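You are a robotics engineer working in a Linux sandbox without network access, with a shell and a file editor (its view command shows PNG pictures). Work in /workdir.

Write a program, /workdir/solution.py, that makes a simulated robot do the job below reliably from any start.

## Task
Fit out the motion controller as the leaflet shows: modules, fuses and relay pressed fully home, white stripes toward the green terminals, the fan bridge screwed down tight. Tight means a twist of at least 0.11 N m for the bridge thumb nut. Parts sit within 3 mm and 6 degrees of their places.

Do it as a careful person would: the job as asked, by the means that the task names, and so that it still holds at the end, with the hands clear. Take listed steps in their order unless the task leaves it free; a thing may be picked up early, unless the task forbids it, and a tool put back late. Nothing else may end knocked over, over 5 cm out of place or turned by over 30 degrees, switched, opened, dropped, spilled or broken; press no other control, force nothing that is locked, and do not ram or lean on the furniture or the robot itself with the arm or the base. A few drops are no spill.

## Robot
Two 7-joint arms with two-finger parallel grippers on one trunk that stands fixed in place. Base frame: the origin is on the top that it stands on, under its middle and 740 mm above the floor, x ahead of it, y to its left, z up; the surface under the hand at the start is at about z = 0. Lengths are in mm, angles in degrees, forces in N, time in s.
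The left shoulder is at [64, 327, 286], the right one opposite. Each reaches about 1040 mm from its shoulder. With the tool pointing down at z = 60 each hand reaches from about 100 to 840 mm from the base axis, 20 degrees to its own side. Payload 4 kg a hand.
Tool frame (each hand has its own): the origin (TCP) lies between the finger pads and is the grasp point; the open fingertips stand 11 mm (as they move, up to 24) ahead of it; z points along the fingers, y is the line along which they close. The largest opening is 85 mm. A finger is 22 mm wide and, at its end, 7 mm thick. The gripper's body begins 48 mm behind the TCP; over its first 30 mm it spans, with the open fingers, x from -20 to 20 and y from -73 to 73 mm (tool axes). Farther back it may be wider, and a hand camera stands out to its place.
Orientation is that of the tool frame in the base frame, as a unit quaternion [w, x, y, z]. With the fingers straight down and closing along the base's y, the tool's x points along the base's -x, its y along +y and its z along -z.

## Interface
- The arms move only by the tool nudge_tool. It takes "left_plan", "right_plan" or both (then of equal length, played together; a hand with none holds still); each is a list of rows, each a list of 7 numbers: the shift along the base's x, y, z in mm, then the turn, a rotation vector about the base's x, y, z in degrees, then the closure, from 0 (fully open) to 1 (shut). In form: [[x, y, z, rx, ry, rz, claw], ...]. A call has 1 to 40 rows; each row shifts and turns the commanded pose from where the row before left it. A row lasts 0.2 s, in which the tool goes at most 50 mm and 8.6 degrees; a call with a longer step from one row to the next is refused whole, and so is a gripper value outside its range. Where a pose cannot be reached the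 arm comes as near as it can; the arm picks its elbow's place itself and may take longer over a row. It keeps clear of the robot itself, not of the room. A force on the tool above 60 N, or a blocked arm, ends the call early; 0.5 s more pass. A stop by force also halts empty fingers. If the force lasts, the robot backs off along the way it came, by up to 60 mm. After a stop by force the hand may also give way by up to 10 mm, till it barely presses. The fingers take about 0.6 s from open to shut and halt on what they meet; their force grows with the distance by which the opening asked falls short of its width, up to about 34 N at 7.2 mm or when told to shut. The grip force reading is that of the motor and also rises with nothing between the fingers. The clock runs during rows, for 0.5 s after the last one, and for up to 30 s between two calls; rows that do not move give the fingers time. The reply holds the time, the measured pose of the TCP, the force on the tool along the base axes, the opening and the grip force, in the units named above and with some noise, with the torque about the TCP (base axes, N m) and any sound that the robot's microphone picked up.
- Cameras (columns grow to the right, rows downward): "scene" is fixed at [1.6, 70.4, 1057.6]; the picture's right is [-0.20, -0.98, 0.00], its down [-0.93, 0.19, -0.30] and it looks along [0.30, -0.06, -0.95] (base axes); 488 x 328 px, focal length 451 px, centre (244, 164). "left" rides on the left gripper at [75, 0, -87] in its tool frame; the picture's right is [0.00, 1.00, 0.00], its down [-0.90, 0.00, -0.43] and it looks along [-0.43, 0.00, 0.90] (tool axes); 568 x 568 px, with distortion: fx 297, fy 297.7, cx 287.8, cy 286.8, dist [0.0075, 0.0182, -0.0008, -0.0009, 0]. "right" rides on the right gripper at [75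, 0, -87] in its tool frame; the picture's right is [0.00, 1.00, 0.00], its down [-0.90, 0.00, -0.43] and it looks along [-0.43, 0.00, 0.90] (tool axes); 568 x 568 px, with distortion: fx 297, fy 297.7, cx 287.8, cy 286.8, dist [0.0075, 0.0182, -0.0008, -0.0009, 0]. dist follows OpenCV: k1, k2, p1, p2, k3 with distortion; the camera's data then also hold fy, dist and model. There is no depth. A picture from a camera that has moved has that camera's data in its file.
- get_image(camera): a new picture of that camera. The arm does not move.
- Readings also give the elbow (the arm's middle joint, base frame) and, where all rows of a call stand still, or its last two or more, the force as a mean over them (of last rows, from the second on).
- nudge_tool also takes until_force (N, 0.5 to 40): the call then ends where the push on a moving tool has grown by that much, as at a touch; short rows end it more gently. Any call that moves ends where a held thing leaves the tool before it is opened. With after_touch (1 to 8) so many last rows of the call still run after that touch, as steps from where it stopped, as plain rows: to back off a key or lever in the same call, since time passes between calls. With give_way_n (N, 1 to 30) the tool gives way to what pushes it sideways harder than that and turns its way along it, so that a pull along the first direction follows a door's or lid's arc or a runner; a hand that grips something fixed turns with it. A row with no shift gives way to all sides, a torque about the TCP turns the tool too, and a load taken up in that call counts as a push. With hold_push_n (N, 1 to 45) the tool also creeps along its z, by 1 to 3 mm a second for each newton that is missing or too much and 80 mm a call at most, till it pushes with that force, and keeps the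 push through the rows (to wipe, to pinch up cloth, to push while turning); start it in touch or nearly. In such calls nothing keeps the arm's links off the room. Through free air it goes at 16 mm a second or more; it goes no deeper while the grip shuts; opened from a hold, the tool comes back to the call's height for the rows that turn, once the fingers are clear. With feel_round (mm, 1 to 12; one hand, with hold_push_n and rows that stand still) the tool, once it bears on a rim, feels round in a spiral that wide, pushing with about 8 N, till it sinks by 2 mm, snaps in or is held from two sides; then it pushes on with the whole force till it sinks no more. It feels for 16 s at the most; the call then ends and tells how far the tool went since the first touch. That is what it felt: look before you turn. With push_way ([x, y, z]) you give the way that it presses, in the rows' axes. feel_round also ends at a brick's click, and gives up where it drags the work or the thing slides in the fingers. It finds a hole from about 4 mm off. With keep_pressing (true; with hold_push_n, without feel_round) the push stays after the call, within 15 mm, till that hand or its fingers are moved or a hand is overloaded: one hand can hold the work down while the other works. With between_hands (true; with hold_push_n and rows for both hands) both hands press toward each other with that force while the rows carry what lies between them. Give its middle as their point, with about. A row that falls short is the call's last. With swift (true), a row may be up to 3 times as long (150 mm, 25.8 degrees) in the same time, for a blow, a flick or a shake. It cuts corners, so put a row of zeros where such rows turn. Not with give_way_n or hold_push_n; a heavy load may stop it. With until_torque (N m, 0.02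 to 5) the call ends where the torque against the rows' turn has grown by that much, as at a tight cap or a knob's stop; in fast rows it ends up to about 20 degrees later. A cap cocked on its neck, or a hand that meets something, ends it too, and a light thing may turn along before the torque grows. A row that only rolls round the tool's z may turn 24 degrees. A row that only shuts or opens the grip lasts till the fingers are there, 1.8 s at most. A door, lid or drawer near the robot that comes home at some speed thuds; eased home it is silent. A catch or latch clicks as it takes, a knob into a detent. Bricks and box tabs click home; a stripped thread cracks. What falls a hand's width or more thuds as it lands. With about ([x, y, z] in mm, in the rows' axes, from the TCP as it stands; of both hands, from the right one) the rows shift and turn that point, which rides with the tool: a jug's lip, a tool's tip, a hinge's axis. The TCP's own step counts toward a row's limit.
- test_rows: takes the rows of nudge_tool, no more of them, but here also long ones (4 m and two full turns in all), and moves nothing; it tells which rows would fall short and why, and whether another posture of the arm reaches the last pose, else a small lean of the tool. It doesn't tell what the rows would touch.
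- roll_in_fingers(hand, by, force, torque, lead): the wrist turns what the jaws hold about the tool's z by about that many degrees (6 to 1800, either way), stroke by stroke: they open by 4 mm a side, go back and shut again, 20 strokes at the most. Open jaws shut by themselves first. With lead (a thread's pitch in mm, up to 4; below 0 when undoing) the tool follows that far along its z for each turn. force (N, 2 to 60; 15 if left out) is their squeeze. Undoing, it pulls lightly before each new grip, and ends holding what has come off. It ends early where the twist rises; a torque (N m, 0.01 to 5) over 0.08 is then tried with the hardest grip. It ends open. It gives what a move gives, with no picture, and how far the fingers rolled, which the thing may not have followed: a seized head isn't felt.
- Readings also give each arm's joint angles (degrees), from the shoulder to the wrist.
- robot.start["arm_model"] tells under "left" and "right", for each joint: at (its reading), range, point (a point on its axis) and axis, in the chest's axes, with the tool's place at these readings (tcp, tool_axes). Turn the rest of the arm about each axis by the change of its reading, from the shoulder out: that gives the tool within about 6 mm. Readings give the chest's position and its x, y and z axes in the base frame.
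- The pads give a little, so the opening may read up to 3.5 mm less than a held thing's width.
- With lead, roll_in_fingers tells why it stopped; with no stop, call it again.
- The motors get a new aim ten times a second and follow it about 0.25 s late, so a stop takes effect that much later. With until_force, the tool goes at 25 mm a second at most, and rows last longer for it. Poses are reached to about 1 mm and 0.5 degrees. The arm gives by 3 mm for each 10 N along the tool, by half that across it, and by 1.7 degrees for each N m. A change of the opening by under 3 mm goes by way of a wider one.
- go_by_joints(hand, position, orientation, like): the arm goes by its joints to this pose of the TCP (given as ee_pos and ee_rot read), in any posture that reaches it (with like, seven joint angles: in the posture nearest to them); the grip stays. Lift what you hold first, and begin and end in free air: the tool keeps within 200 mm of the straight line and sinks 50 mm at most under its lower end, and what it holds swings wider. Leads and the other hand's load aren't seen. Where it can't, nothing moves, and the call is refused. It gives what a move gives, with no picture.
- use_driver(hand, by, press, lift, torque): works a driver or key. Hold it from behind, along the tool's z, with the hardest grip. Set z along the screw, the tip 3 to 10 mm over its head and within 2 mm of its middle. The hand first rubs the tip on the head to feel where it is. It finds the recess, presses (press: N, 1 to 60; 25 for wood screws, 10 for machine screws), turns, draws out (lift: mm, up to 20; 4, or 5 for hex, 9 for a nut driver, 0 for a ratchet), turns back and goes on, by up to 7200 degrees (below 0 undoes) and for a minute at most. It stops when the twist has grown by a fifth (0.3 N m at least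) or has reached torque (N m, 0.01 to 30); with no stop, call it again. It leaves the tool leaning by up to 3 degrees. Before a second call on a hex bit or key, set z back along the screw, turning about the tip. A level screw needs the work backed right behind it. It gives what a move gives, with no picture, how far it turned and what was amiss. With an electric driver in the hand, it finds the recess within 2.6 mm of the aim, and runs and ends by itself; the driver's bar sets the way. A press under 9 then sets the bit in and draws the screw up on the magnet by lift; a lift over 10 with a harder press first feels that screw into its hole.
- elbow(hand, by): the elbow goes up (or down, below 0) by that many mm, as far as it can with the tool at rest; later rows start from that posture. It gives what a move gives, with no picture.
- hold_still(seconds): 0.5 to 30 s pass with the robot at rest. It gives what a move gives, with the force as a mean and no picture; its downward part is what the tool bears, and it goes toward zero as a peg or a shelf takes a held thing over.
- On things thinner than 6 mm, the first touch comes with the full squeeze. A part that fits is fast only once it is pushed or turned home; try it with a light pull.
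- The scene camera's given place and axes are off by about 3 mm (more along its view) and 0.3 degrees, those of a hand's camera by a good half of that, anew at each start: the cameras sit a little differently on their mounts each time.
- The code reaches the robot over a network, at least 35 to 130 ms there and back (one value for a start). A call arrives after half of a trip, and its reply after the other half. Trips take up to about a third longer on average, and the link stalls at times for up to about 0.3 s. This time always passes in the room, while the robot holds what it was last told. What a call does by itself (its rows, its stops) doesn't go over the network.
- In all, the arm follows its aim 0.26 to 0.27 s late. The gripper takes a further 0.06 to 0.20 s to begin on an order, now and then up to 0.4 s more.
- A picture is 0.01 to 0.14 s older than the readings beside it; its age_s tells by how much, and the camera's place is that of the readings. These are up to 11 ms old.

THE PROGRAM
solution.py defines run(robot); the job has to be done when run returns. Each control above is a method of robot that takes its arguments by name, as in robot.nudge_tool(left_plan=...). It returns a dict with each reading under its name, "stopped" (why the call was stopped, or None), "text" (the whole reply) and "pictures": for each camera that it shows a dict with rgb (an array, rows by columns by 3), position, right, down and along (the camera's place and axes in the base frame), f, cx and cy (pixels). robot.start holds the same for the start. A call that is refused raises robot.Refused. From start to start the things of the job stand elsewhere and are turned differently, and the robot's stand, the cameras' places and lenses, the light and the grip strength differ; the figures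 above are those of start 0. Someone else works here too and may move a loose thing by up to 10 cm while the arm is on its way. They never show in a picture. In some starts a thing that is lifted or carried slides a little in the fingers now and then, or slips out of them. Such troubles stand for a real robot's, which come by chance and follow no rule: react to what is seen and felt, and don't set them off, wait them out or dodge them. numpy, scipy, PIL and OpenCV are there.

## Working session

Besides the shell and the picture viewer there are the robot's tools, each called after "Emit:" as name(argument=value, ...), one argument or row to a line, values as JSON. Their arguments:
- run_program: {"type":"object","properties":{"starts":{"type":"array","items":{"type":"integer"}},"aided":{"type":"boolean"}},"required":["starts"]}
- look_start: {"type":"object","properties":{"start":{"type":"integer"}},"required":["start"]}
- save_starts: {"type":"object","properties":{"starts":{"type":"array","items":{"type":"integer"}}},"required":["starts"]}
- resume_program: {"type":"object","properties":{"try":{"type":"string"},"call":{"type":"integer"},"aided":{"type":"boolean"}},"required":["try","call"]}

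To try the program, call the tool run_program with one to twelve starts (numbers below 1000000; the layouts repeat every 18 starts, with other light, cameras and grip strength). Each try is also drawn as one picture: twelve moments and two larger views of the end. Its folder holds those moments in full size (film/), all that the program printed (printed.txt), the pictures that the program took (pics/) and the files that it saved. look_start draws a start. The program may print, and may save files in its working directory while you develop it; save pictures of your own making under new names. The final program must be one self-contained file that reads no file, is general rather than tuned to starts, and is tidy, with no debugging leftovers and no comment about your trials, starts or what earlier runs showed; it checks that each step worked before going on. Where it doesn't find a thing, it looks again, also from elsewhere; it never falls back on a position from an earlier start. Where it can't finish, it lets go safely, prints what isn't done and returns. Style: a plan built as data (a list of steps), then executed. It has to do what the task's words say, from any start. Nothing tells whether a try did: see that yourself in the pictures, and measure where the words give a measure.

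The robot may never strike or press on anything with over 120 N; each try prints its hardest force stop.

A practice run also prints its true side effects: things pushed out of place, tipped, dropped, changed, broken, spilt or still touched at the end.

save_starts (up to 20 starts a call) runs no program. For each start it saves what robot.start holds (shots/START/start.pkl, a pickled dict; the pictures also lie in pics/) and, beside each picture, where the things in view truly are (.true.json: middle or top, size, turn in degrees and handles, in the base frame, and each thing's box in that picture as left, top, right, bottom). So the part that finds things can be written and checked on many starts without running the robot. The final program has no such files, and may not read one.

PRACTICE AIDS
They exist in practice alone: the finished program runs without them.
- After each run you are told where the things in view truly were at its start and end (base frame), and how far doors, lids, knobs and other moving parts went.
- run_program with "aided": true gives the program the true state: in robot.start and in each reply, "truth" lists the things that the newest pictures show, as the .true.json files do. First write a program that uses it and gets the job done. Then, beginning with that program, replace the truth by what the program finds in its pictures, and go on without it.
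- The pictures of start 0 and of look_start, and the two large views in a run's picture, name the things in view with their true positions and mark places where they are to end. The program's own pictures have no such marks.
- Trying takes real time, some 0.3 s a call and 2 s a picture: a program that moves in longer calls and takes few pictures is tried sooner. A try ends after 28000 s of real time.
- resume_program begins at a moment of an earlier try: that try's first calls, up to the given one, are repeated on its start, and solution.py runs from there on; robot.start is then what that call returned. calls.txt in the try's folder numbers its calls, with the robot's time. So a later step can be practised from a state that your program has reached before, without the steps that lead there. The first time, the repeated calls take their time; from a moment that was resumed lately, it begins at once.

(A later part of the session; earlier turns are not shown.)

View /workdir/tmp/m.png

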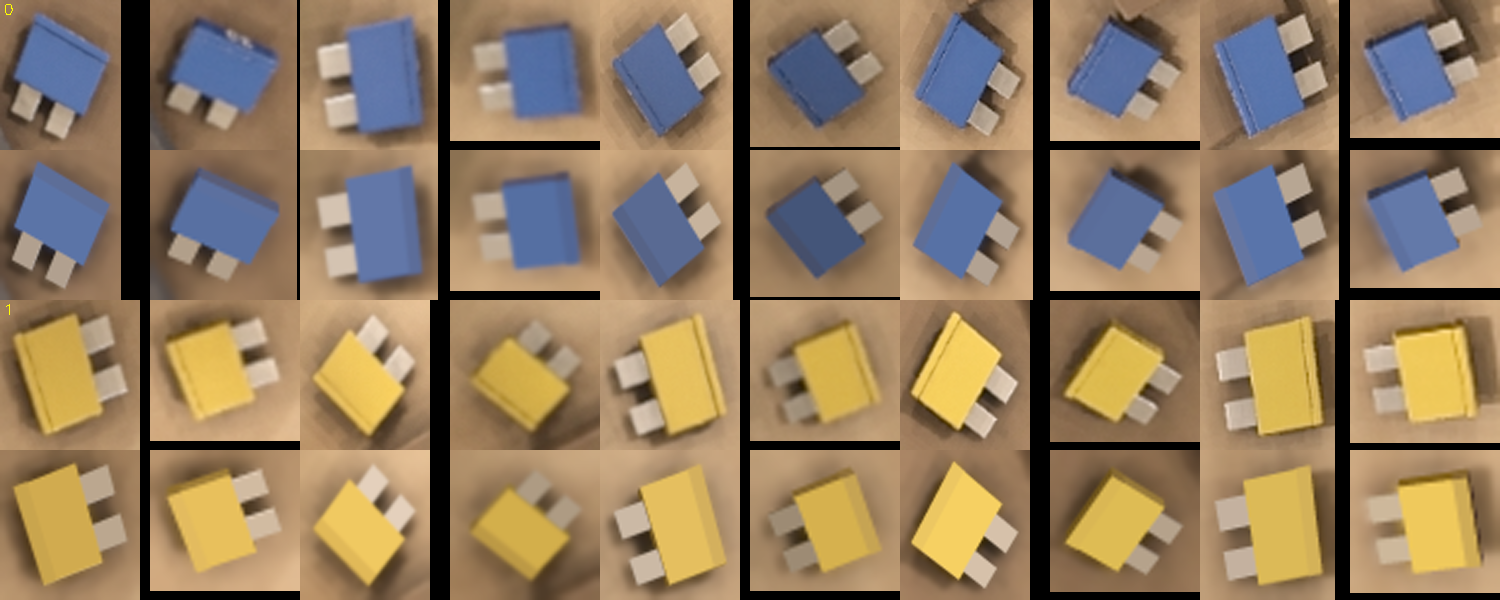

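```bash
cd /workdir; ls; ls src tools tmp; wc -l src/*.py; cat src/a_geometry.py; cat src/b_arms.py
```

```text
__pycache__
lib.py
pics
runs
shots
solution.py
src
start0
tmp
tools
src:
a_geometry.py
b_arms.py
c_shapes.py
d_vision.py
e_finding.py

tmp:
a.txt
b.txt
cal.pkl
collect.py
e1.py
e2.py
e3.py
e4.py
fblue.png
found0.pkl
found10.pkl
found12.pkl
found13.pkl
found16.pkl
found17.pkl
found2.pkl
found3.pkl
found4.pkl
found5.pkl
found6.pkl
found9.pkl
fyellow.png
m.png
m2.png
m3.png
px0.pkl
px1.pkl
ra.pkl
rb.pkl
rig0.py
rig1.py
t1.py
t10.py
t11.py
t12.py
t13.py
t14.py
t15.py
t16.py
t17.py
t2.py
t3.py
t4.py
t5.py
t6.py
t7.py
t8.py
t9.py
v.py

tools:
__pycache__
ba.py
build.sh
data.py
dev.py
kin.py
montage.py
   82 src/a_geometry.py
  127 src/b_arms.py
  205 src/c_shapes.py
  237 src/d_vision.py
  277 src/e_finding.py
  928 total
"""Fits out the motion controller: drivers, relay, fuses, modules, spacers, fan bridge and thumb nuts.

Lengths are in mm, angles in degrees, forces in N. Poses are 4 x 4 matrices.
"""
import itertools
from dataclasses import dataclass
from functools import cached_property

import cv2
import numpy as np
from scipy.spatial import ConvexHull
from scipy.spatial.transform import Rotation

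cv2.setNumThreads(1)
HANDS = ("left", "right")
X, Y, Z = np.eye(3)


class Failed(Exception):
    """A step did not work out; the message tells what was seen or felt."""


# ---------------------------------------------------------------- geometry

def unit(v):
    return v / np.linalg.norm(v, axis=-1, keepdims=True)


def pose(place=(0, 0, 0), axes=np.eye(3)):
    T = np.eye(4)
    T[:3, :3], T[:3, 3] = axes, place
    return T


def shift(x=0.0, y=0.0, z=0.0):
    return pose((x, y, z))


def turn(axis, degrees=1.0):
    return pose(axes=cv2.Rodrigues(np.radians(degrees) * np.asarray(axis, float))[0])


def inv(T):
    return pose(-T[:3, :3].T @ T[:3, 3], T[:3, :3].T)


def carry(T, points):
    return np.asarray(points) @ T[:3, :3].T + T[:3, 3]


def turned_about(T, point, rotvec):
    return shift(*point) @ turn(rotvec) @ shift(*-np.asarray(point)) @ T


def rotvec(axes):
    return Rotation.from_matrix(axes).as_rotvec(degrees=True)


def angle(a, b):
    return np.degrees(np.arccos(np.clip(np.dot(unit(a), unit(b)), -1, 1)))


def gap(A, B):
    """Distance and angle between two poses."""
    cosine = (np.trace(A[:3, :3].T @ B[:3, :3]) - 1) / 2
    return np.linalg.norm(A[:3, 3] - B[:3, 3]), np.degrees(np.arccos(np.clip(cosine, -1, 1)))


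def swing(a, b):
    """The shortest turn from direction a to direction b, as a rotation vector."""
    axis = np.cross(a, b)
    return axis / (np.linalg.norm(axis) + 1e-12) * angle(a, b)


def box_points(low, high, step):
    """Points on the faces of a box."""
    ticks = [np.linspace(a, b, max(2, int(np.ceil((b - a) / step)) + 1)) for a, b in zip(low, high)]
    grid = np.stack(np.meshgrid(*ticks, indexing="ij"), -1).reshape(-1, 3)
    return grid[((grid == low) | (grid == high)).any(1)]


DOWN = turn(Y, 180)


# ---------------------------------------------------------------- arms and what they must keep clear of

FULL_OPENING = 85.0


def tip_reach(opening):
    """How far the fingertips stand ahead of the TCP."""
    return float(np.interp(opening, (0, 10, 20, 30, 40, 60, 85), (24.2, 24.3, 24.0, 23.4, 22.4, 18.8, 11.0)))


def finger_boxes(opening):
    """Pads, finger backs and knuckles in the tool frame, as (low corner, high corner)."""
    tip, half = tip_reach(opening), opening / 2
    boxes = []
    for width, thick, back, front in ((11, 7.5, 18, 0), (11, 14, 38, 18), (18, 32, 62, 38)):
        boxes.append(((-width, half, tip - back), (width, half + thick, tip - front)))
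        boxes.append(((-width, -half - thick, tip - back), (width, -half, tip - front)))
    return boxes


BODY_BOXES = (((-20, -73, -78), (20, 73, -40)), ((-42, -60, -140), (42, 60, -78)), ((40, -25, -125), (100, 25, -78)))
BODY_POINTS = np.vstack([box_points(*box, 12) for box in BODY_BOXES])


def finger_points(opening, step=2.5):
    return np.vstack([box_points(*box, step * (1 if k < 4 else 2)) for k, box in enumerate(finger_boxes(opening))])


class Relief:
    """Height of whatever stands on the table, on a grid of 1 mm."""

    CORNER, SIZE = np.array([-150, -850]), (1000, 1700)

    def __init__(self, heights=None):
        self.heights = np.zeros(self.SIZE, np.float32) if heights is None else heights

    def add(self, points, top=None):
        """Raises the outline of the points to their top."""
        hull = cv2.convexHull(np.round(points[:, 1::-1] - self.CORNER[::-1]).astype(np.int32))
        col, row, cols, rows = cv2.boundingRect(hull)
        col, row = max(col, 0), max(row, 0)
        patch = self.heights[row:row + rows, col:col + cols]
        if patch.size:
            mask = cv2.fillConvexPoly(np.zeros(patch.shape, np.uint8), hull - (col, row), 1)
            np.maximum(patch, mask * np.float32(points[:, 2].max() if top is None else top), out=patch)

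    def grown(self, margin):
        return Relief(cv2.dilate(self.heights, np.ones((2 * margin + 1,) * 2, np.uint8)))

    def clearance(self, points):
        cells = np.clip(np.rint(points[:, :2] - self.CORNER).astype(int), 0, np.subtract(self.SIZE, 1))
        return float(np.min(points[:, 2] - self.heights[cells[:, 0], cells[:, 1]]))


class Arm:
    """Kinematics of one arm, taken as a ball shoulder, an elbow and a ball wrist."""

    SWIVELS = np.arange(-60, 61, 10)

    def __init__(self, model, chest):
        self.limits = np.array(model["range"])
        points, axes = np.array(model["point"]) + chest, unit(np.array(model["axis"]))
        T, upright_points, upright_axes = np.eye(4), [], []
        for point, axis, reading in zip(points, axes, model["at"]):
            upright_points.append(carry(T, point))
            upright_axes.append(T[:3, :3] @ axis)
            T = T @ turned_about(np.eye(4), point, -reading * axis)
        tool = T @ pose(np.array(model["tcp"]) + chest, np.array(model["tool_axes"]).T)
        self.signs = np.sign(np.sum(upright_axes, 1))
        self.shoulder = np.append(upright_points[0][:2], upright_points[1][2])
        self.upper, self.fore, self.hand = np.diff([upright_points[k][2] for k in (1, 3, 5)] + [tool[2, 3]])
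        self.flange = np.round(tool[:3, :3])

    def forward(self, joints):
        """Tool pose, elbow and wrist."""
        q = np.asarray(joints) * self.signs
        T = shift(*self.shoulder) @ turn(Z, q[0]) @ turn(Y, q[1]) @ turn(Z, q[2]) @ shift(z=self.upper)
        elbow = T[:3, 3]
        T = T @ turn(Y, q[3]) @ shift(z=self.fore)
        return T @ turn(Z, q[4]) @ turn(Y, q[5]) @ turn(Z, q[6]) @ pose(self.hand * Z, self.flange), elbow, T[:3, 3]

    def postures(self, T):
        """Joint angles for each swivel of the elbow and each flip of shoulder and wrist, with their strain."""
        line = T[:3, 3] - self.hand * T[:3, 2] - self.shoulder
        length = np.linalg.norm(line)
        cosine = (length ** 2 - self.upper ** 2 - self.fore ** 2) / (2 * self.upper * self.fore)
        if not -0.81 < cosine < 0.97:
            return np.zeros((4 * len(self.SWIVELS), 7)), np.full(4 * len(self.SWIVELS), np.inf)
        bend, along = np.degrees(np.arccos(cosine)), line / length
        up = unit(Z - along * along[2])
        foot = (self.upper ** 2 - self.fore ** 2 + length ** 2) / (2 * length)
        swivel = np.radians(self.SWIVELS)[:, None]
        elbow = foot * along + np.sqrt(self.upper ** 2 - foot ** 2) * (np.cos(swivel) * up + np.sin(swivel) * np.cross(along, up))
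        upper = elbow / self.upper
        hinge = unit(np.cross(upper, line))
        shoulder = np.stack([np.cross(hinge, upper), hinge, upper], 2)
        wrist = (shoulder @ turn(Y, bend)[:3, :3]).transpose(0, 2, 1) @ T[:3, :3] @ self.flange.T
        joints = np.vstack([np.c_[a, np.full(len(a), bend), b] for a in self.ball(shoulder) for b in self.ball(wrist)])
        joints = (joints * self.signs + 180) % 360 - 180
        room = np.minimum(joints - self.limits[:, 0], self.limits[:, 1] - joints)
        room[:, 3] *= 4
        room[:, 4] = np.minimum(room[:, 4], 145 - np.abs(joints[:, 4]))
        room = room.min(1)
        strain = 2 * np.maximum(25 - room, 0) + 0.25 * np.tile(np.abs(self.SWIVELS), 4)
        strain += np.maximum(20 - np.abs(joints[:, 5]), 0)
        return joints, np.where(room > 6, strain, np.inf)

    @staticmethod
    def ball(M):
        a = np.degrees(np.c_[np.arctan2(M[:, 1, 2], M[:, 0, 2]), np.arccos(np.clip(M[:, 2, 2], -1, 1)),
                             np.arctan2(M[:, 2, 1], -M[:, 2, 0])])
        return a, a * (1, -1, 1) + (180, 0, 180)

    def course(self, poses):
        """Postures at the first pose, with their strain when the tool goes on straight through the others."""
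        first, strain = self.postures(poses[0])
        last = first
        for T in poses[1:]:
            joints, more = self.postures(T)
            steps = np.abs(last[:, None] - joints[None])
            steps = steps[..., 3:].max(2) + 0.5 * steps[..., :3].max(2) + np.where(np.isfinite(more), 0, 1e3)
            nearest = steps.argmin(1)
            strain = np.where(steps.min(1) < 60, np.maximum(strain, more[nearest]), np.inf)
            last = joints[nearest]
        return first, strain
```

```bash
cd /workdir; cat src/c_shapes.py
```

```text
# ---------------------------------------------------------------- shapes

WOOD = np.array([0.70, 0.55, 0.39])

# Usual colour beside WOOD, with the spreads of its saturation, hue and brightness (all logarithmic).
PAINTS = {
    "red": ((0.44, 0.11, 0.08), 0.24, 0.08, 0.32), "purple": ((0.24, 0.12, 0.25), 0.22, 0.06, 0.34),
    "blue": ((0.24, 0.30, 0.43), 0.14, 0.03, 0.32), "navy": ((0.17, 0.22, 0.35), 0.16, 0.03, 0.36),
    "teal": ((0.16, 0.28, 0.25), 0.15, 0.03, 0.34), "yellow": ((0.76, 0.60, 0.22), 0.10, 0.035, 0.25),
    "brass": ((0.52, 0.34, 0.13), 0.13, 0.04, 0.32), "grey": ((0.48, 0.43, 0.37), 0.035, 0.015, 0.30),
    "white": ((0.66, 0.60, 0.52), 0.04, 0.03, 0.28), "metal": ((0.62, 0.55, 0.46), 0.06, 0.04, 0.33),
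    "black": ((0.20, 0.17, 0.15), 0.055, 0.035, 0.38), "lime": ((0.31, 0.50, 0.28), 0.13, 0.04, 0.35),
    "green": ((0.18, 0.29, 0.17), 0.10, 0.035, 0.28), "print": ((0.42, 0.38, 0.33), 0.035, 0.015, 0.30),
    "hole": ((0.22, 0.14, 0.07), 0.30, 0.08, 0.60), "walnut": ((0.43, 0.31, 0.21), 0.03, 0.015, 0.17),
    "wood": (WOOD, 0.04, 0.015, 0.17), "shadow": ((0.46, 0.35, 0.23), 0.045, 0.02, 0.35),
}
PAINT_NAMES = list(PAINTS)
PAINT_COLOURS = np.array([paint[0] for paint in PAINTS.values()])


def block(paint, size_x, size_y, bottom, top, at=(0, 0)):
    return paint, np.array([(1, -1), (1, 1), (-1, 1), (-1, -1)]) * (size_x, size_y) / 2 + at, bottom, top


def rounded(paint, size_x, size_y, radius, bottom, top, at=(0, 0)):
    around = np.radians(90 * np.arange(4)[:, None] + (0, 30, 60, 90))
    middles = np.array([(1, 1), (-1, 1), (-1, -1), (1, -1)])[:, None] * (size_x / 2 - radius, size_y / 2 - radius)
    return paint, (middles + radius * np.stack([np.cos(around), np.sin(around)], 2)).reshape(-1, 2) + at, bottom, top


def disc(paint, diameter, bottom, top, at=(0, 0), sides=16):
    around = (np.arange(sides) + 0.5) * 2 * np.pi / sides
    return paint, np.c_[np.cos(around), np.sin(around)] * diameter / (1 + np.cos(np.pi / sides)) + at, bottom, top


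class Shape:
    """Convex solids (paint, outline, bottom, top), stacked along z."""

    def __init__(self, *solids):
        self.solids = solids
        corners, self.faces, normals, owners, shades = [], [], [], [], []
        for number, (paint, outline, bottom, top) in enumerate(solids):
            n, first = len(outline), len(corners)
            corners += [(*point, height) for height in (bottom, top) for point in outline]
            faces = [(first + n + np.arange(n), Z)]
            if top - bottom > 0.1:
                faces.append((first + np.arange(n), -Z))
                for i in range(n):
                    j = (i + 1) % n
                    faces.append((first + np.array([i, j, n + j, n + i]), unit(np.cross((*(outline[j] - outline[i]), 0), Z))))
            for face, normal in faces:
                self.faces.append(face)
                normals.append(normal)
                owners.append(number)
                shades.append((PAINT_NAMES.index(paint), bottom, top, *np.rint(normal * 1.4)))
        self.corners, self.normals, self.owners = np.array(corners, float), np.array(normals), np.array(owners)
        self.offsets = np.sum(self.normals * self.corners[[face[0] for face in self.faces]], 1)
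        shades, self.shades = np.unique(shades, axis=0, return_inverse=True)
        self.paints = shades[:, 0].astype(int)
        self.levels = np.array([solid[2:] for solid in solids], float)
        self.middles = np.array([solid[1].mean(0) for solid in solids])
        self.low, self.high = self.corners.min(0), self.corners.max(0)
        self.centre, self.radius = (self.low + self.high) / 2, np.linalg.norm(self.high - self.low) / 2

    def draw(self, eye, pixels, size):
        """Number of the face (from 1) seen at each pixel, given the eye and the corners' pixels."""
        apart = np.maximum(self.levels[:, 0] - eye[2], eye[2] - self.levels[:, 1])
        order = np.lexsort((-np.linalg.norm(self.middles - eye[:2], axis=1), -apart))
        facing = np.flatnonzero(self.normals @ eye > self.offsets)
        canvas, fixed = np.zeros(size, np.uint16), np.rint(np.clip(pixels, -2e4, 2e4) * 16).astype(np.int32)
        for face in facing[np.argsort(np.argsort(order)[self.owners[facing]], kind="stable")]:
            cv2.fillConvexPoly(canvas, fixed[self.faces[face]], int(face) + 1, 8, 4)
        return canvas

    def nearness(self, eye, rays, faces):
        """Inverse depth of the given faces along the rays; 0 where there is no face."""
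        height = self.offsets - self.normals @ eye
        planes = np.vstack([np.zeros(3), self.normals / np.minimum(height, -1e-3)[:, None]])
        limit = 1 / max(np.linalg.norm(eye - self.centre) - self.radius, 10)
        return np.clip(np.sum(planes[faces] * rays, -1), 0, 1.5 * limit).astype(np.float32)


def pin_rows(pitch, count):
    return [block("metal", 0.64, 0.64, 0, 6, (side * pitch / 2, 2.54 * (k - (count - 1) / 2)))
            for side in (-1, 1) for k in range(count)]


def module_shape(paint, size, pitch, pins, *top):
    return Shape(*pin_rows(pitch, pins), block("black", pitch + 2.3, 2.54 * pins, 6, 8.5), block(paint, *size, 8.5, 10.1),
                 block("white", size[0], 3.1, 10.1, 10.3, (0, (size[1] - 3.1) / 2)), *top)


def driver_shape(paint):
    fins = [block(paint, 1.3, 12.9, 13.5, 22.1, (2.7 * k, 0)) for k in range(-2, 3)]
    return module_shape(paint, (15.1, 20.6), 12.7, 8, block(paint, 12.1, 12.9, 10.3, 13.5), *fins)


def fuse_shape(paint):
    blades = [block("metal", 5.2, 0.8, 0, 6.5, (x, 0)) for x in (-4.65, 4.65)]
    return Shape(*blades, block(paint, 18.6, 5.4, 6.5, 17.5), block(paint, 19.1, 6.2, 17.5, 19.5))


RELAY = Shape(*[block("metal", 0.8, 6.3, 0, 7, (x, y)) for x in (-7, 7) for y in (-5.2, 5.2)], block("grey", 23.8, 23.8, 7, 30.2),
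              block("print", 15.5, 3.4, 30.2, 30.25, (0, 2.65)), block("print", 9.2, 3.4, 30.2, 30.25, (0, -2.65)))
PROCESSOR = module_shape("navy", (25.3, 50.4), 22.86, 18, block("metal", 17, 24, 10.3, 19, (0, 1)),
                         block("metal", 8.2, 6.3, 10.3, 13.3, (0, -22)))
RADIO = module_shape("teal", (22.5, 24.8), 20.32, 8, block("metal", 17, 14, 10.3, 19.1))
SPACER = Shape(disc("hole", 5.7, -0.05, 0), disc("brass", 12, 0, 29.9), disc("hole", 5.7, 29.9, 29.95))
NUT = Shape(disc("hole", 5.4, -0.1, -0.05), disc("brass", 9, -0.05, 0.1), disc("blue", 13, 0.1, 4.4), disc("blue", 21.2, 4.4, 15.9),
            disc("brass", 8.9, 15.9, 15.95), disc("hole", 5.5, 15.95, 16))
BRIDGE = Shape(rounded("white", 204, 43.8, 9, 0, 4), *[rounded("walnut", 29.5, 19.6, 3, 4, 4.05, (x, 0)) for x in (-55, 55)],
               *[disc("hole", 5.6, 4, 4.05, (x, 0)) for x in (-92, 92)], rounded("black", 40.6, 40.6, 4, 4.05, 14.9),
               disc("black", 37, 14.9, 14.95), disc("white", 14.2, 14.95, 15))

BOARD_TOP, SOCKET_TOP, STUD_TOP, STUD_X, STUD_Y = 11.6, 20.1, 58.0, 92.0, 28.0
AXES_X = (-64, -32, 0, 32, 64)
SOCKETS = {  # middle and size
    **{f"axis {k + 1}": ((x, 28), (18.6, 23.9)) for k, x in enumerate(AXES_X)},
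    "15 A": ((-78, -14), (19.5, 6)), "20 A": ((-78, -46), (19.5, 6)), "relay": ((-36, -32), (20, 21)),
    "processor": ((14, -32), (28.6, 48.7)), "radio": ((66, -32), (25.8, 23.5)),
}
TERMINALS = [Shape(block("lime", 22, 10, BOARD_TOP, 21.6, (x, 58)),
                   *[disc("white", 3.4, 21.6, 21.7, (x + 5 * k, 58), 8) for k in (-1.5, -0.5, 0.5, 1.5)]) for x in AXES_X]
COLOUR_BARS = [Shape(block("white", 18.3, 3.7, 12.1, 12.15, (x, 8.3)), block("purple", 16.6, 2.2, 12.15, 12.2, (x, 8.3))) for x in AXES_X]
SOCKET_SHAPES = {name: Shape(block("black", *size, BOARD_TOP, SOCKET_TOP, at)) for name, (at, size) in SOCKETS.items()}
BOARD = Shape(block("black", 204, 136, 0, 10), block("green", 200, 132, 10, BOARD_TOP),
              *[solid for shape in TERMINALS + list(SOCKET_SHAPES.values()) for solid in shape.solids])
HOLDERS = (((-34, 58), 48.7, 28.6), ((47, 58), 25.8, 23.5), ((-75.5, 0), 20, 21), ((-30, -3.5), 6, 19.5), ((21, -3.5), 19.5, 6),
           ((72.5, -4), 23.9, 18.6), *[((x, -61.5), 18.6, 23.9) for x in (-72, -24, 24.3, 72.4)])
MODULE_TRAY = Shape(block("walnut", 200, 190, 0, 8), *[block("black", *size, 8, 16.5, at) for at, *size in HOLDERS])
FAN_TRAY = Shape(block("walnut", 170, 220, 0, 8), *[block("wood", 50, 8, 8, 20, (39, y)) for y in (-74, 74)],
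                 *[disc("wood", 4, 8, 20, (-45, y), 8) for y in (24, 77)])


def hand_shape(opening):
    boxes = finger_boxes(opening) + [BODY_BOXES[0]]
    return Shape(*[block("black", *np.subtract(high, low)[:2], low[2], high[2], np.add(low, high)[:2] / 2) for low, high in boxes])


def sphere(count):
    heights, around = 1 - (2 * np.arange(count) + 1) / count, np.pi * (3 - 5 ** 0.5) * np.arange(count)
    return np.c_[np.sqrt(1 - heights ** 2)[:, None] * np.c_[np.cos(around), np.sin(around)], heights]


@dataclass(eq=False)
class Kind:
    """A sort of thing, with the paint that gives it away and the number of turns about z in which it looks alike."""

    name: str
    shape: Shape
    paint: str
    symmetry: int = 1
    flat: bool = False

    SIGHTS, SAMPLES = sphere(260), 160

    @cached_property
    def looks(self):
        """For each line of sight: points spread over what is seen, their paints, and the area seen."""
        shape, size, looks = self.shape, 96, []
        distance, scale = 200 + shape.radius, 44 / shape.radius
        for sight in self.SIGHTS:
            axes = turn(swing(Z, -sight))[:3, :3]
            eye = shape.centre + distance * sight
            corners = (shape.corners - eye) @ axes
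            faces = shape.draw(eye, corners[:, :2] / corners[:, 2:] * distance * scale + size / 2, (size, size)).ravel()
            seen = np.argsort(faces, kind="stable")[np.sum(faces == 0):]
            chosen = seen[((np.arange(self.SAMPLES) + 0.5) * len(seen) / self.SAMPLES).astype(int)]
            rays = np.c_[(np.c_[chosen % size, chosen // size] - size / 2) / (distance * scale), np.ones(len(chosen))] @ axes.T
            depth = np.clip(1 / (shape.nearness(eye, rays, faces[chosen]) + 1e-9), 200, distance + shape.radius)
            points = np.clip(eye + rays * depth[:, None], shape.low, shape.high) - shape.centre
            looks.append((points.astype(np.float32), shape.paints[shape.shades[faces[chosen] - 1]], len(seen) / scale ** 2))
        return [np.array(column) for column in zip(*looks)]

    @cached_property
    def rests(self):
        """The poses in which it lies still on the table, the upright one first."""
        shape = self.shape
        bulk = [cv2.contourArea(np.float32(outline)) * (top - bottom) for _, outline, bottom, top in shape.solids]
        corners = shape.corners - np.average(np.c_[shape.middles, shape.levels.mean(1)], 0, bulk)
        rests, downs = [], []
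        for down in [] if self.flat else sorted(ConvexHull(corners).equations[:, :3], key=lambda down: down[2]):
            T = turn(swing(down + 1e-9 * X, -Z))
            rocked = [turn(axis, 4) @ T for axis in sphere(24) * (1, 1, 0)]
            alike = [carry(turn(Z, 360 * k / self.symmetry), down) for k in range(self.symmetry)]
            stable = all(carry(R, corners)[:, 2].min() <= carry(T, corners)[:, 2].min() + 1e-6 for R in rocked)
            if stable and not any(angle(a, b) < 16 for a in alike for b in downs):
                downs.append(down)
                rests.append(shift(*-carry(T, shape.centre)[:2], -carry(T, shape.corners)[:, 2].min()) @ T)
        return rests or [np.eye(4)]

    def twins(self, T):
        return [T @ turn(Z, 360 * k / self.symmetry) for k in range(self.symmetry)]


ROUND = 12
KINDS = {kind.name: kind for kind in (
    Kind("controller", BOARD, "green", flat=True), Kind("module tray", MODULE_TRAY, "walnut", flat=True),
    Kind("fan tray", FAN_TRAY, "walnut", flat=True), Kind("fan bridge", BRIDGE, "white", 2),
    Kind("red driver", driver_shape("red"), "red"), Kind("purple driver", driver_shape("purple"), "purple"),
    Kind("relay", RELAY, "grey"), Kind("yellow fuse", fuse_shape("yellow"), "yellow", 2),
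    Kind("blue fuse", fuse_shape("blue"), "blue", 2), Kind("radio", RADIO, "teal"), Kind("processor", PROCESSOR, "navy"),
    Kind("spacer", SPACER, "brass", ROUND), Kind("thumb nut", NUT, "blue", ROUND))}
```

```bash
cd /workdir; cat src/d_vision.py
```

```text
# ---------------------------------------------------------------- pictures

MOUNT = pose((75, 0, -87), np.c_[Y, unit(np.array([-0.9026, 0, -0.4305])), unit(np.array([-0.4305, 0, 0.9026]))])


class Camera:
    """A hand's camera: its lens, its place on the tool, its colour cast and its blur."""

    def __init__(self, picture):
        self.focal, self.middle = np.array([picture["f"], picture.get("fy", picture["f"])]), np.array([picture["cx"], picture["cy"]])
        self.distortion = np.array(picture.get("dist", np.zeros(5)), float)
        self.size = picture["rgb"].shape[:2]
        matrix = np.array([[self.focal[0], 0, self.middle[0]], [0, self.focal[1], self.middle[1]], [0, 0, 1]])
        grid = np.indices(self.size)[::-1].reshape(2, -1).T.astype(np.float32)
        flat = cv2.undistortPoints(grid[:, None], matrix, self.distortion).reshape(*self.size, 2)
        self.rays = np.dstack([flat, np.ones(self.size, np.float32)])
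        self.mount, self.gain, self.blur = MOUNT.copy(), np.full(3, 1 / 255), 0.8

    def balance(self, pictures):
        """Sets the gain so that the commonest colour, the table's, comes out as WOOD."""
        pixels = np.vstack([rgb[:self.size[0] // 2:4, ::4].reshape(-1, 3) for rgb in pictures]) + 1.0
        pixels = pixels[(pixels[:, 0] > 1.1 * pixels[:, 2]) & (pixels[:, 0] > pixels[:, 1]) & (pixels[:, 1] > 40)]
        pixels = pixels[pixels[:, 1] > np.percentile(pixels[:, 1], 40)]
        self.gain = WOOD / np.median(pixels, 0)

    def project(self, points):
        flat = points[..., :2] / np.maximum(points[..., 2:], 1)
        x, y = np.clip(flat[..., 0], -2, 2), np.clip(flat[..., 1], -2, 2)
        k1, k2, p1, p2, k3 = self.distortion.tolist()
        r2 = np.minimum(x * x + y * y, 2)
        radial = 1 + r2 * (k1 + r2 * (k2 + r2 * k3))
        bend = np.stack([2 * p1 * x * y + p2 * (r2 + 2 * x * x), p1 * (r2 + 2 * y * y) + 2 * p2 * x * y], -1)
        return (flat * radial[..., None] + bend) * self.focal.astype(flat.dtype) + self.middle.astype(flat.dtype)


class View:
    """A picture with the tool's pose, and the hands (tool pose, opening) that may hide things in it."""

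    def __init__(self, camera, rgb, tool, hands):
        self.camera, self.rgb, self.tool, self.whole = camera, rgb, tool, (0, 0, *camera.size[::-1])
        self.hidden = np.zeros(camera.size, np.float32)
        for T, opening in hands:
            self.hidden = np.maximum(self.hidden, self.draw(hand_shape(opening), T, self.whole, 1)[1])
        self.hidden = cv2.dilate(self.hidden, np.ones((3, 3), np.uint8)).astype(np.float16)

    @property
    def eye(self):
        return self.tool @ self.camera.mount

    def project(self, points):
        return self.camera.project(carry(inv(self.eye), points))

    def sees(self, points, border=0):
        points = carry(inv(self.eye), points)
        pixels = np.rint(self.camera.project(points)).astype(int)
        inside = np.clip(pixels, border, np.array(self.camera.size[::-1]) - 1 - border)
        free = self.hidden[inside[..., 1], inside[..., 0]] * points[..., 2] < 1
        return (inside == pixels).all(-1) & (points[..., 2] > 20) & free

    def window(self, points, margin):
        """Left, top, right and bottom of the part of the picture round the points, or None."""
        pixels = self.project(points)
        low = np.maximum(np.floor(pixels.min(0)) - margin, 0).astype(int)
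        high = np.minimum(np.ceil(pixels.max(0)) + margin + 1, self.camera.size[::-1]).astype(int)
        ahead = carry(inv(self.eye), points)[:, 2].min() > 20
        return (*low, *high) if ahead and np.all(high - low > margin + 4) else None

    def crop(self, window):
        return (cut(self.rgb, window) * self.camera.gain).astype(np.float32)

    def draw(self, shape, T, window, fine):
        """Faces of a shape, drawn so many times finer than the pixels, and their nearness at the pixels."""
        local = inv(T) @ self.eye
        points = carry(inv(local), shape.corners)
        size = ((window[3] - window[1]) * fine, (window[2] - window[0]) * fine)
        if points[:, 2].min() < 1:
            return np.zeros(size, np.uint16), np.zeros((size[0] // fine, size[1] // fine), np.float32)
        faces = shape.draw(local[:3, 3], (self.camera.project(points) - window[:2] + 0.5) * fine - 0.5, size)
        rays = cut(self.camera.rays, window) @ local[:3, :3].T
        return faces, shape.nearness(local[:3, 3], rays, faces[fine // 2::fine, fine // 2::fine])


def cut(image, window):
    return image[window[1]:window[3], window[0]:window[2]]


def smooth(image, sigma):
    return cv2.GaussianBlur(image, (0, 0), sigma).reshape(image.shape) if sigma > 0.05 else image


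def fill_in(image, known):
    """The image with its unknown pixels filled from the known ones round them."""
    both = np.dstack([image * known[..., None], known]).astype(np.float32)
    both = smooth(both, 1.2) + 1e-2 * smooth(both, 3) + 1e-4 * cv2.blur(both, (31, 31)) + 1e-7 * both.mean((0, 1))
    return both[..., :3] / (both[..., 3:] + 1e-12)


class Sketch:
    """A shape drawn over a picture, its faces coloured as the picture has them."""

    def __init__(self, view, shape, T, soften=0.5, window=None):
        sigma = np.hypot(view.camera.blur, soften)
        self.view, self.shape, self.T = view, shape, T
        self.window = window or view.window(carry(T, shape.corners), int(3 * sigma) + 4)
        if self.window is None:
            return
        rows, cols = self.window[3] - self.window[1], self.window[2] - self.window[0]
        fine = 4 if rows * cols < 12000 else 2
        faces, nearness = view.draw(shape, T, self.window, fine)
        shades = np.append(0, shape.shades + 1)[faces]
        count = len(shape.paints) + 1
        pixel = (np.arange(rows * fine) // fine * cols)[:, None] + np.arange(cols * fine) // fine
        cover = np.bincount((pixel * count + shades).ravel(), minlength=rows * cols * count).reshape(rows, cols, count)
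        used = np.flatnonzero(cover[..., 1:].any((0, 1)))
        if not len(used):
            self.window = None
            return
        self.cover, self.paints = smooth(cover[..., used + 1].astype(np.float32) / fine ** 2, sigma), shape.paints[used]
        self.inside = self.cover.sum(2)
        reach = np.ones((2 * int(1.5 * sigma) + 3,) * 2, np.uint8)
        self.nearness = np.where(nearness > 0, cv2.dilate(nearness, np.ones((3, 3), np.uint8)), cv2.dilate(nearness, reach))
        behind = np.where(self.nearness > 0, self.nearness, nearness.max())
        self.free = (cut(view.hidden, self.window) < behind).astype(np.float32)
        if not self.free.all():
            self.free = cv2.erode(self.free, np.ones((2 * int(sigma) + 1,) * 2, np.uint8))
        self.image = smooth(view.crop(self.window), soften)

    def colour(self, behind=None, strict=False):
        """Colours the faces; strict keeps them to their paints. Returns how each pixel differs."""
        if behind is None:
            behind = fill_in(self.image, (self.inside < 0.03) * self.free)
        rest = (1 - self.inside)[..., None] * behind
        A = (self.cover * self.free[..., None]).reshape(-1, len(self.paints))
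        paints = PAINT_COLOURS[self.paints]
        colours = np.linalg.solve(A.T @ A + 0.3 * np.eye(len(paints)), A.T @ (self.image - rest).reshape(-1, 3) + 0.25 * paints)
        if strict:
            light = np.clip(np.sum(colours * paints, 1) / np.sum(paints ** 2, 1), 0.35, 1.7)
            light = np.maximum(light, np.where(self.paints == PAINT_NAMES.index("white"), 0.55, 0))[:, None]
            colours = light * paints + np.clip(colours - light * paints, -0.04, 0.04)
        self.colours = colours
        self.drawn = (self.cover @ colours.astype(np.float32) + rest).astype(np.float32)
        return self.image - self.drawn

    def equations(self, about, strict=False):
        """Normal equations for a small shift (mm) and turn (degrees) of the shape about a point."""
        error = self.colour(strict=strict)
        use = (self.nearness > 0) & (self.free > 0)
        if use.sum() < 20:
            return np.zeros((6, 6)), np.zeros(6)
        slope = [cv2.Sobel(self.drawn, -1, *d, ksize=3, scale=f / 8)[use] for d, f in zip(((1, 0), (0, 1)), self.view.camera.focal)]
        rays, near, eye, error = cut(self.view.camera.rays, self.window)[use], self.nearness[use][:, None], self.view.eye, error[use]
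        arm = carry(eye, rays / near) - about
        J = 0
        for axis in (0, 1):
            push = (eye[:3, axis] - rays[:, axis:axis + 1] * eye[:3, 2]) * near
            J = J - slope[axis][:, :, None] * np.c_[push, np.cross(arm, push) * np.radians(1)][:, None]
        size = np.sum(error ** 2, 1)
        noise = max(np.median(size), 0.02 ** 2)
        weight = 1 / (noise + size / 3) / 30
        weighted = (J * weight[:, None, None]).reshape(-1, 6)
        return weighted.T @ J.reshape(-1, 6), weighted.T @ error.ravel()


def nudged(T, about, step):
    return shift(*step[:3]) @ turned_about(T, about, step[3:])


def offset_from(T, reference, about):
    """The shift and turn about a point that take the reference to T."""
    change = T @ inv(reference)
    return np.r_[carry(change, about) - about, rotvec(change[:3, :3])]


LOOSE = (10, 10, 10, 20, 20, 20)
FLAT = (10, 10, 0.001, 0.001, 0.001, 20)


def refine(views, shapes, T, spread=LOOSE, frame=np.eye(4), softens=(2, 2, 1.2, 1.2, 0.6, 0.6, 0.6), strict=False):
    """Fits the shapes' common pose to the views. Spread is the doubt about T along and about the frame's axes."""
    start, axes = T, np.kron(np.eye(2), frame[:3, :3])
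    prior = axes @ np.diag(np.asarray(spread, float) ** -2) @ axes.T
    centre = np.mean([shape.centre for shape in shapes], 0)
    for soften in softens:
        about = carry(T, centre)
        H, g = prior.copy(), -prior @ offset_from(T, start, carry(start, centre))
        for view, shape in itertools.product(views, shapes):
            sketch = Sketch(view, shape, T, soften)
            if sketch.window:
                more = sketch.equations(about, strict)
                H, g = H + more[0], g + more[1]
        step = np.linalg.solve(H, g)
        T = nudged(T, about, 1.2 * step / max(1, np.linalg.norm(step / (3, 3, 3, 10, 10, 10))))
    return T


def skew(v):
    return np.cross(np.eye(3), v)


def calibrate(views, shapes, T, softens=(3, 3, 2, 2, 1.2, 1.2, 0.6, 0.6, 0.6)):
    """Fits the board's pose on the table together with the mounts of the cameras that took the views."""
    cameras = list(dict.fromkeys(view.camera for view in views))
    spread = np.r_[(20, 20, 0.3, 0.01, 0.01, 20), np.tile((2, 2, 2, 0.4, 0.4, 0.4), len(cameras))]
    for soften in softens:
        about = T[:3, 3]
        offsets = [offset_from(camera.mount, MOUNT, MOUNT[:3, 3]) for camera in cameras]
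        H = np.diag(spread ** -2.0)
        g = -H @ np.concatenate([(0, 0, T[2, 3], 0, 0, 0), *offsets])
        for view in views:
            link, axes, k = np.zeros((6, len(spread))), view.tool[:3, :3], 6 + 6 * cameras.index(view.camera)
            link[:, :6] = np.eye(6)
            link[:, k:k + 6] = -np.block([[axes, -np.radians(1) * skew(about - view.eye[:3, 3]) @ axes], [np.zeros((3, 3)), axes]])
            A, b = np.zeros((6, 6)), np.zeros(6)
            for sketch in (Sketch(view, shape, T, soften) for shape in shapes):
                if sketch.window:
                    more = sketch.equations(about)
                    A, b = A + more[0], b + more[1]
            doubt = np.linalg.inv(np.eye(6) + A @ np.diag(np.square((0.1, 0.1, 0.1, 0.04, 0.04, 0.04))))
            H, g = H + link.T @ doubt @ A @ link, g + link.T @ doubt @ b
        step = np.linalg.solve(H, g)
        T = nudged(T, about, step[:6] * (1, 1, 1, 0, 0, 1))
        for k, camera in enumerate(cameras):
            camera.mount = nudged(camera.mount, camera.mount[:3, 3], step[6 + 6 * k:12 + 6 * k])
    return T


def judge_blur(views, shapes, T):
    """Sets each camera's blur to the one with which the shapes match best."""
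    for camera in dict.fromkeys(view.camera for view in views):
        errors = {}
        for camera.blur in (0.4, 0.7, 1.0, 1.4, 1.9):
            sketches = [Sketch(view, shape, T, window=view.window(carry(T, shape.corners), 8))
                        for view in views if view.camera is camera for shape in shapes]
            errors[camera.blur] = sum(np.sum(np.abs(s.colour(strict=True)).sum(2) * s.free) for s in sketches if s.window)
        camera.blur = min(errors, key=errors.get)
```

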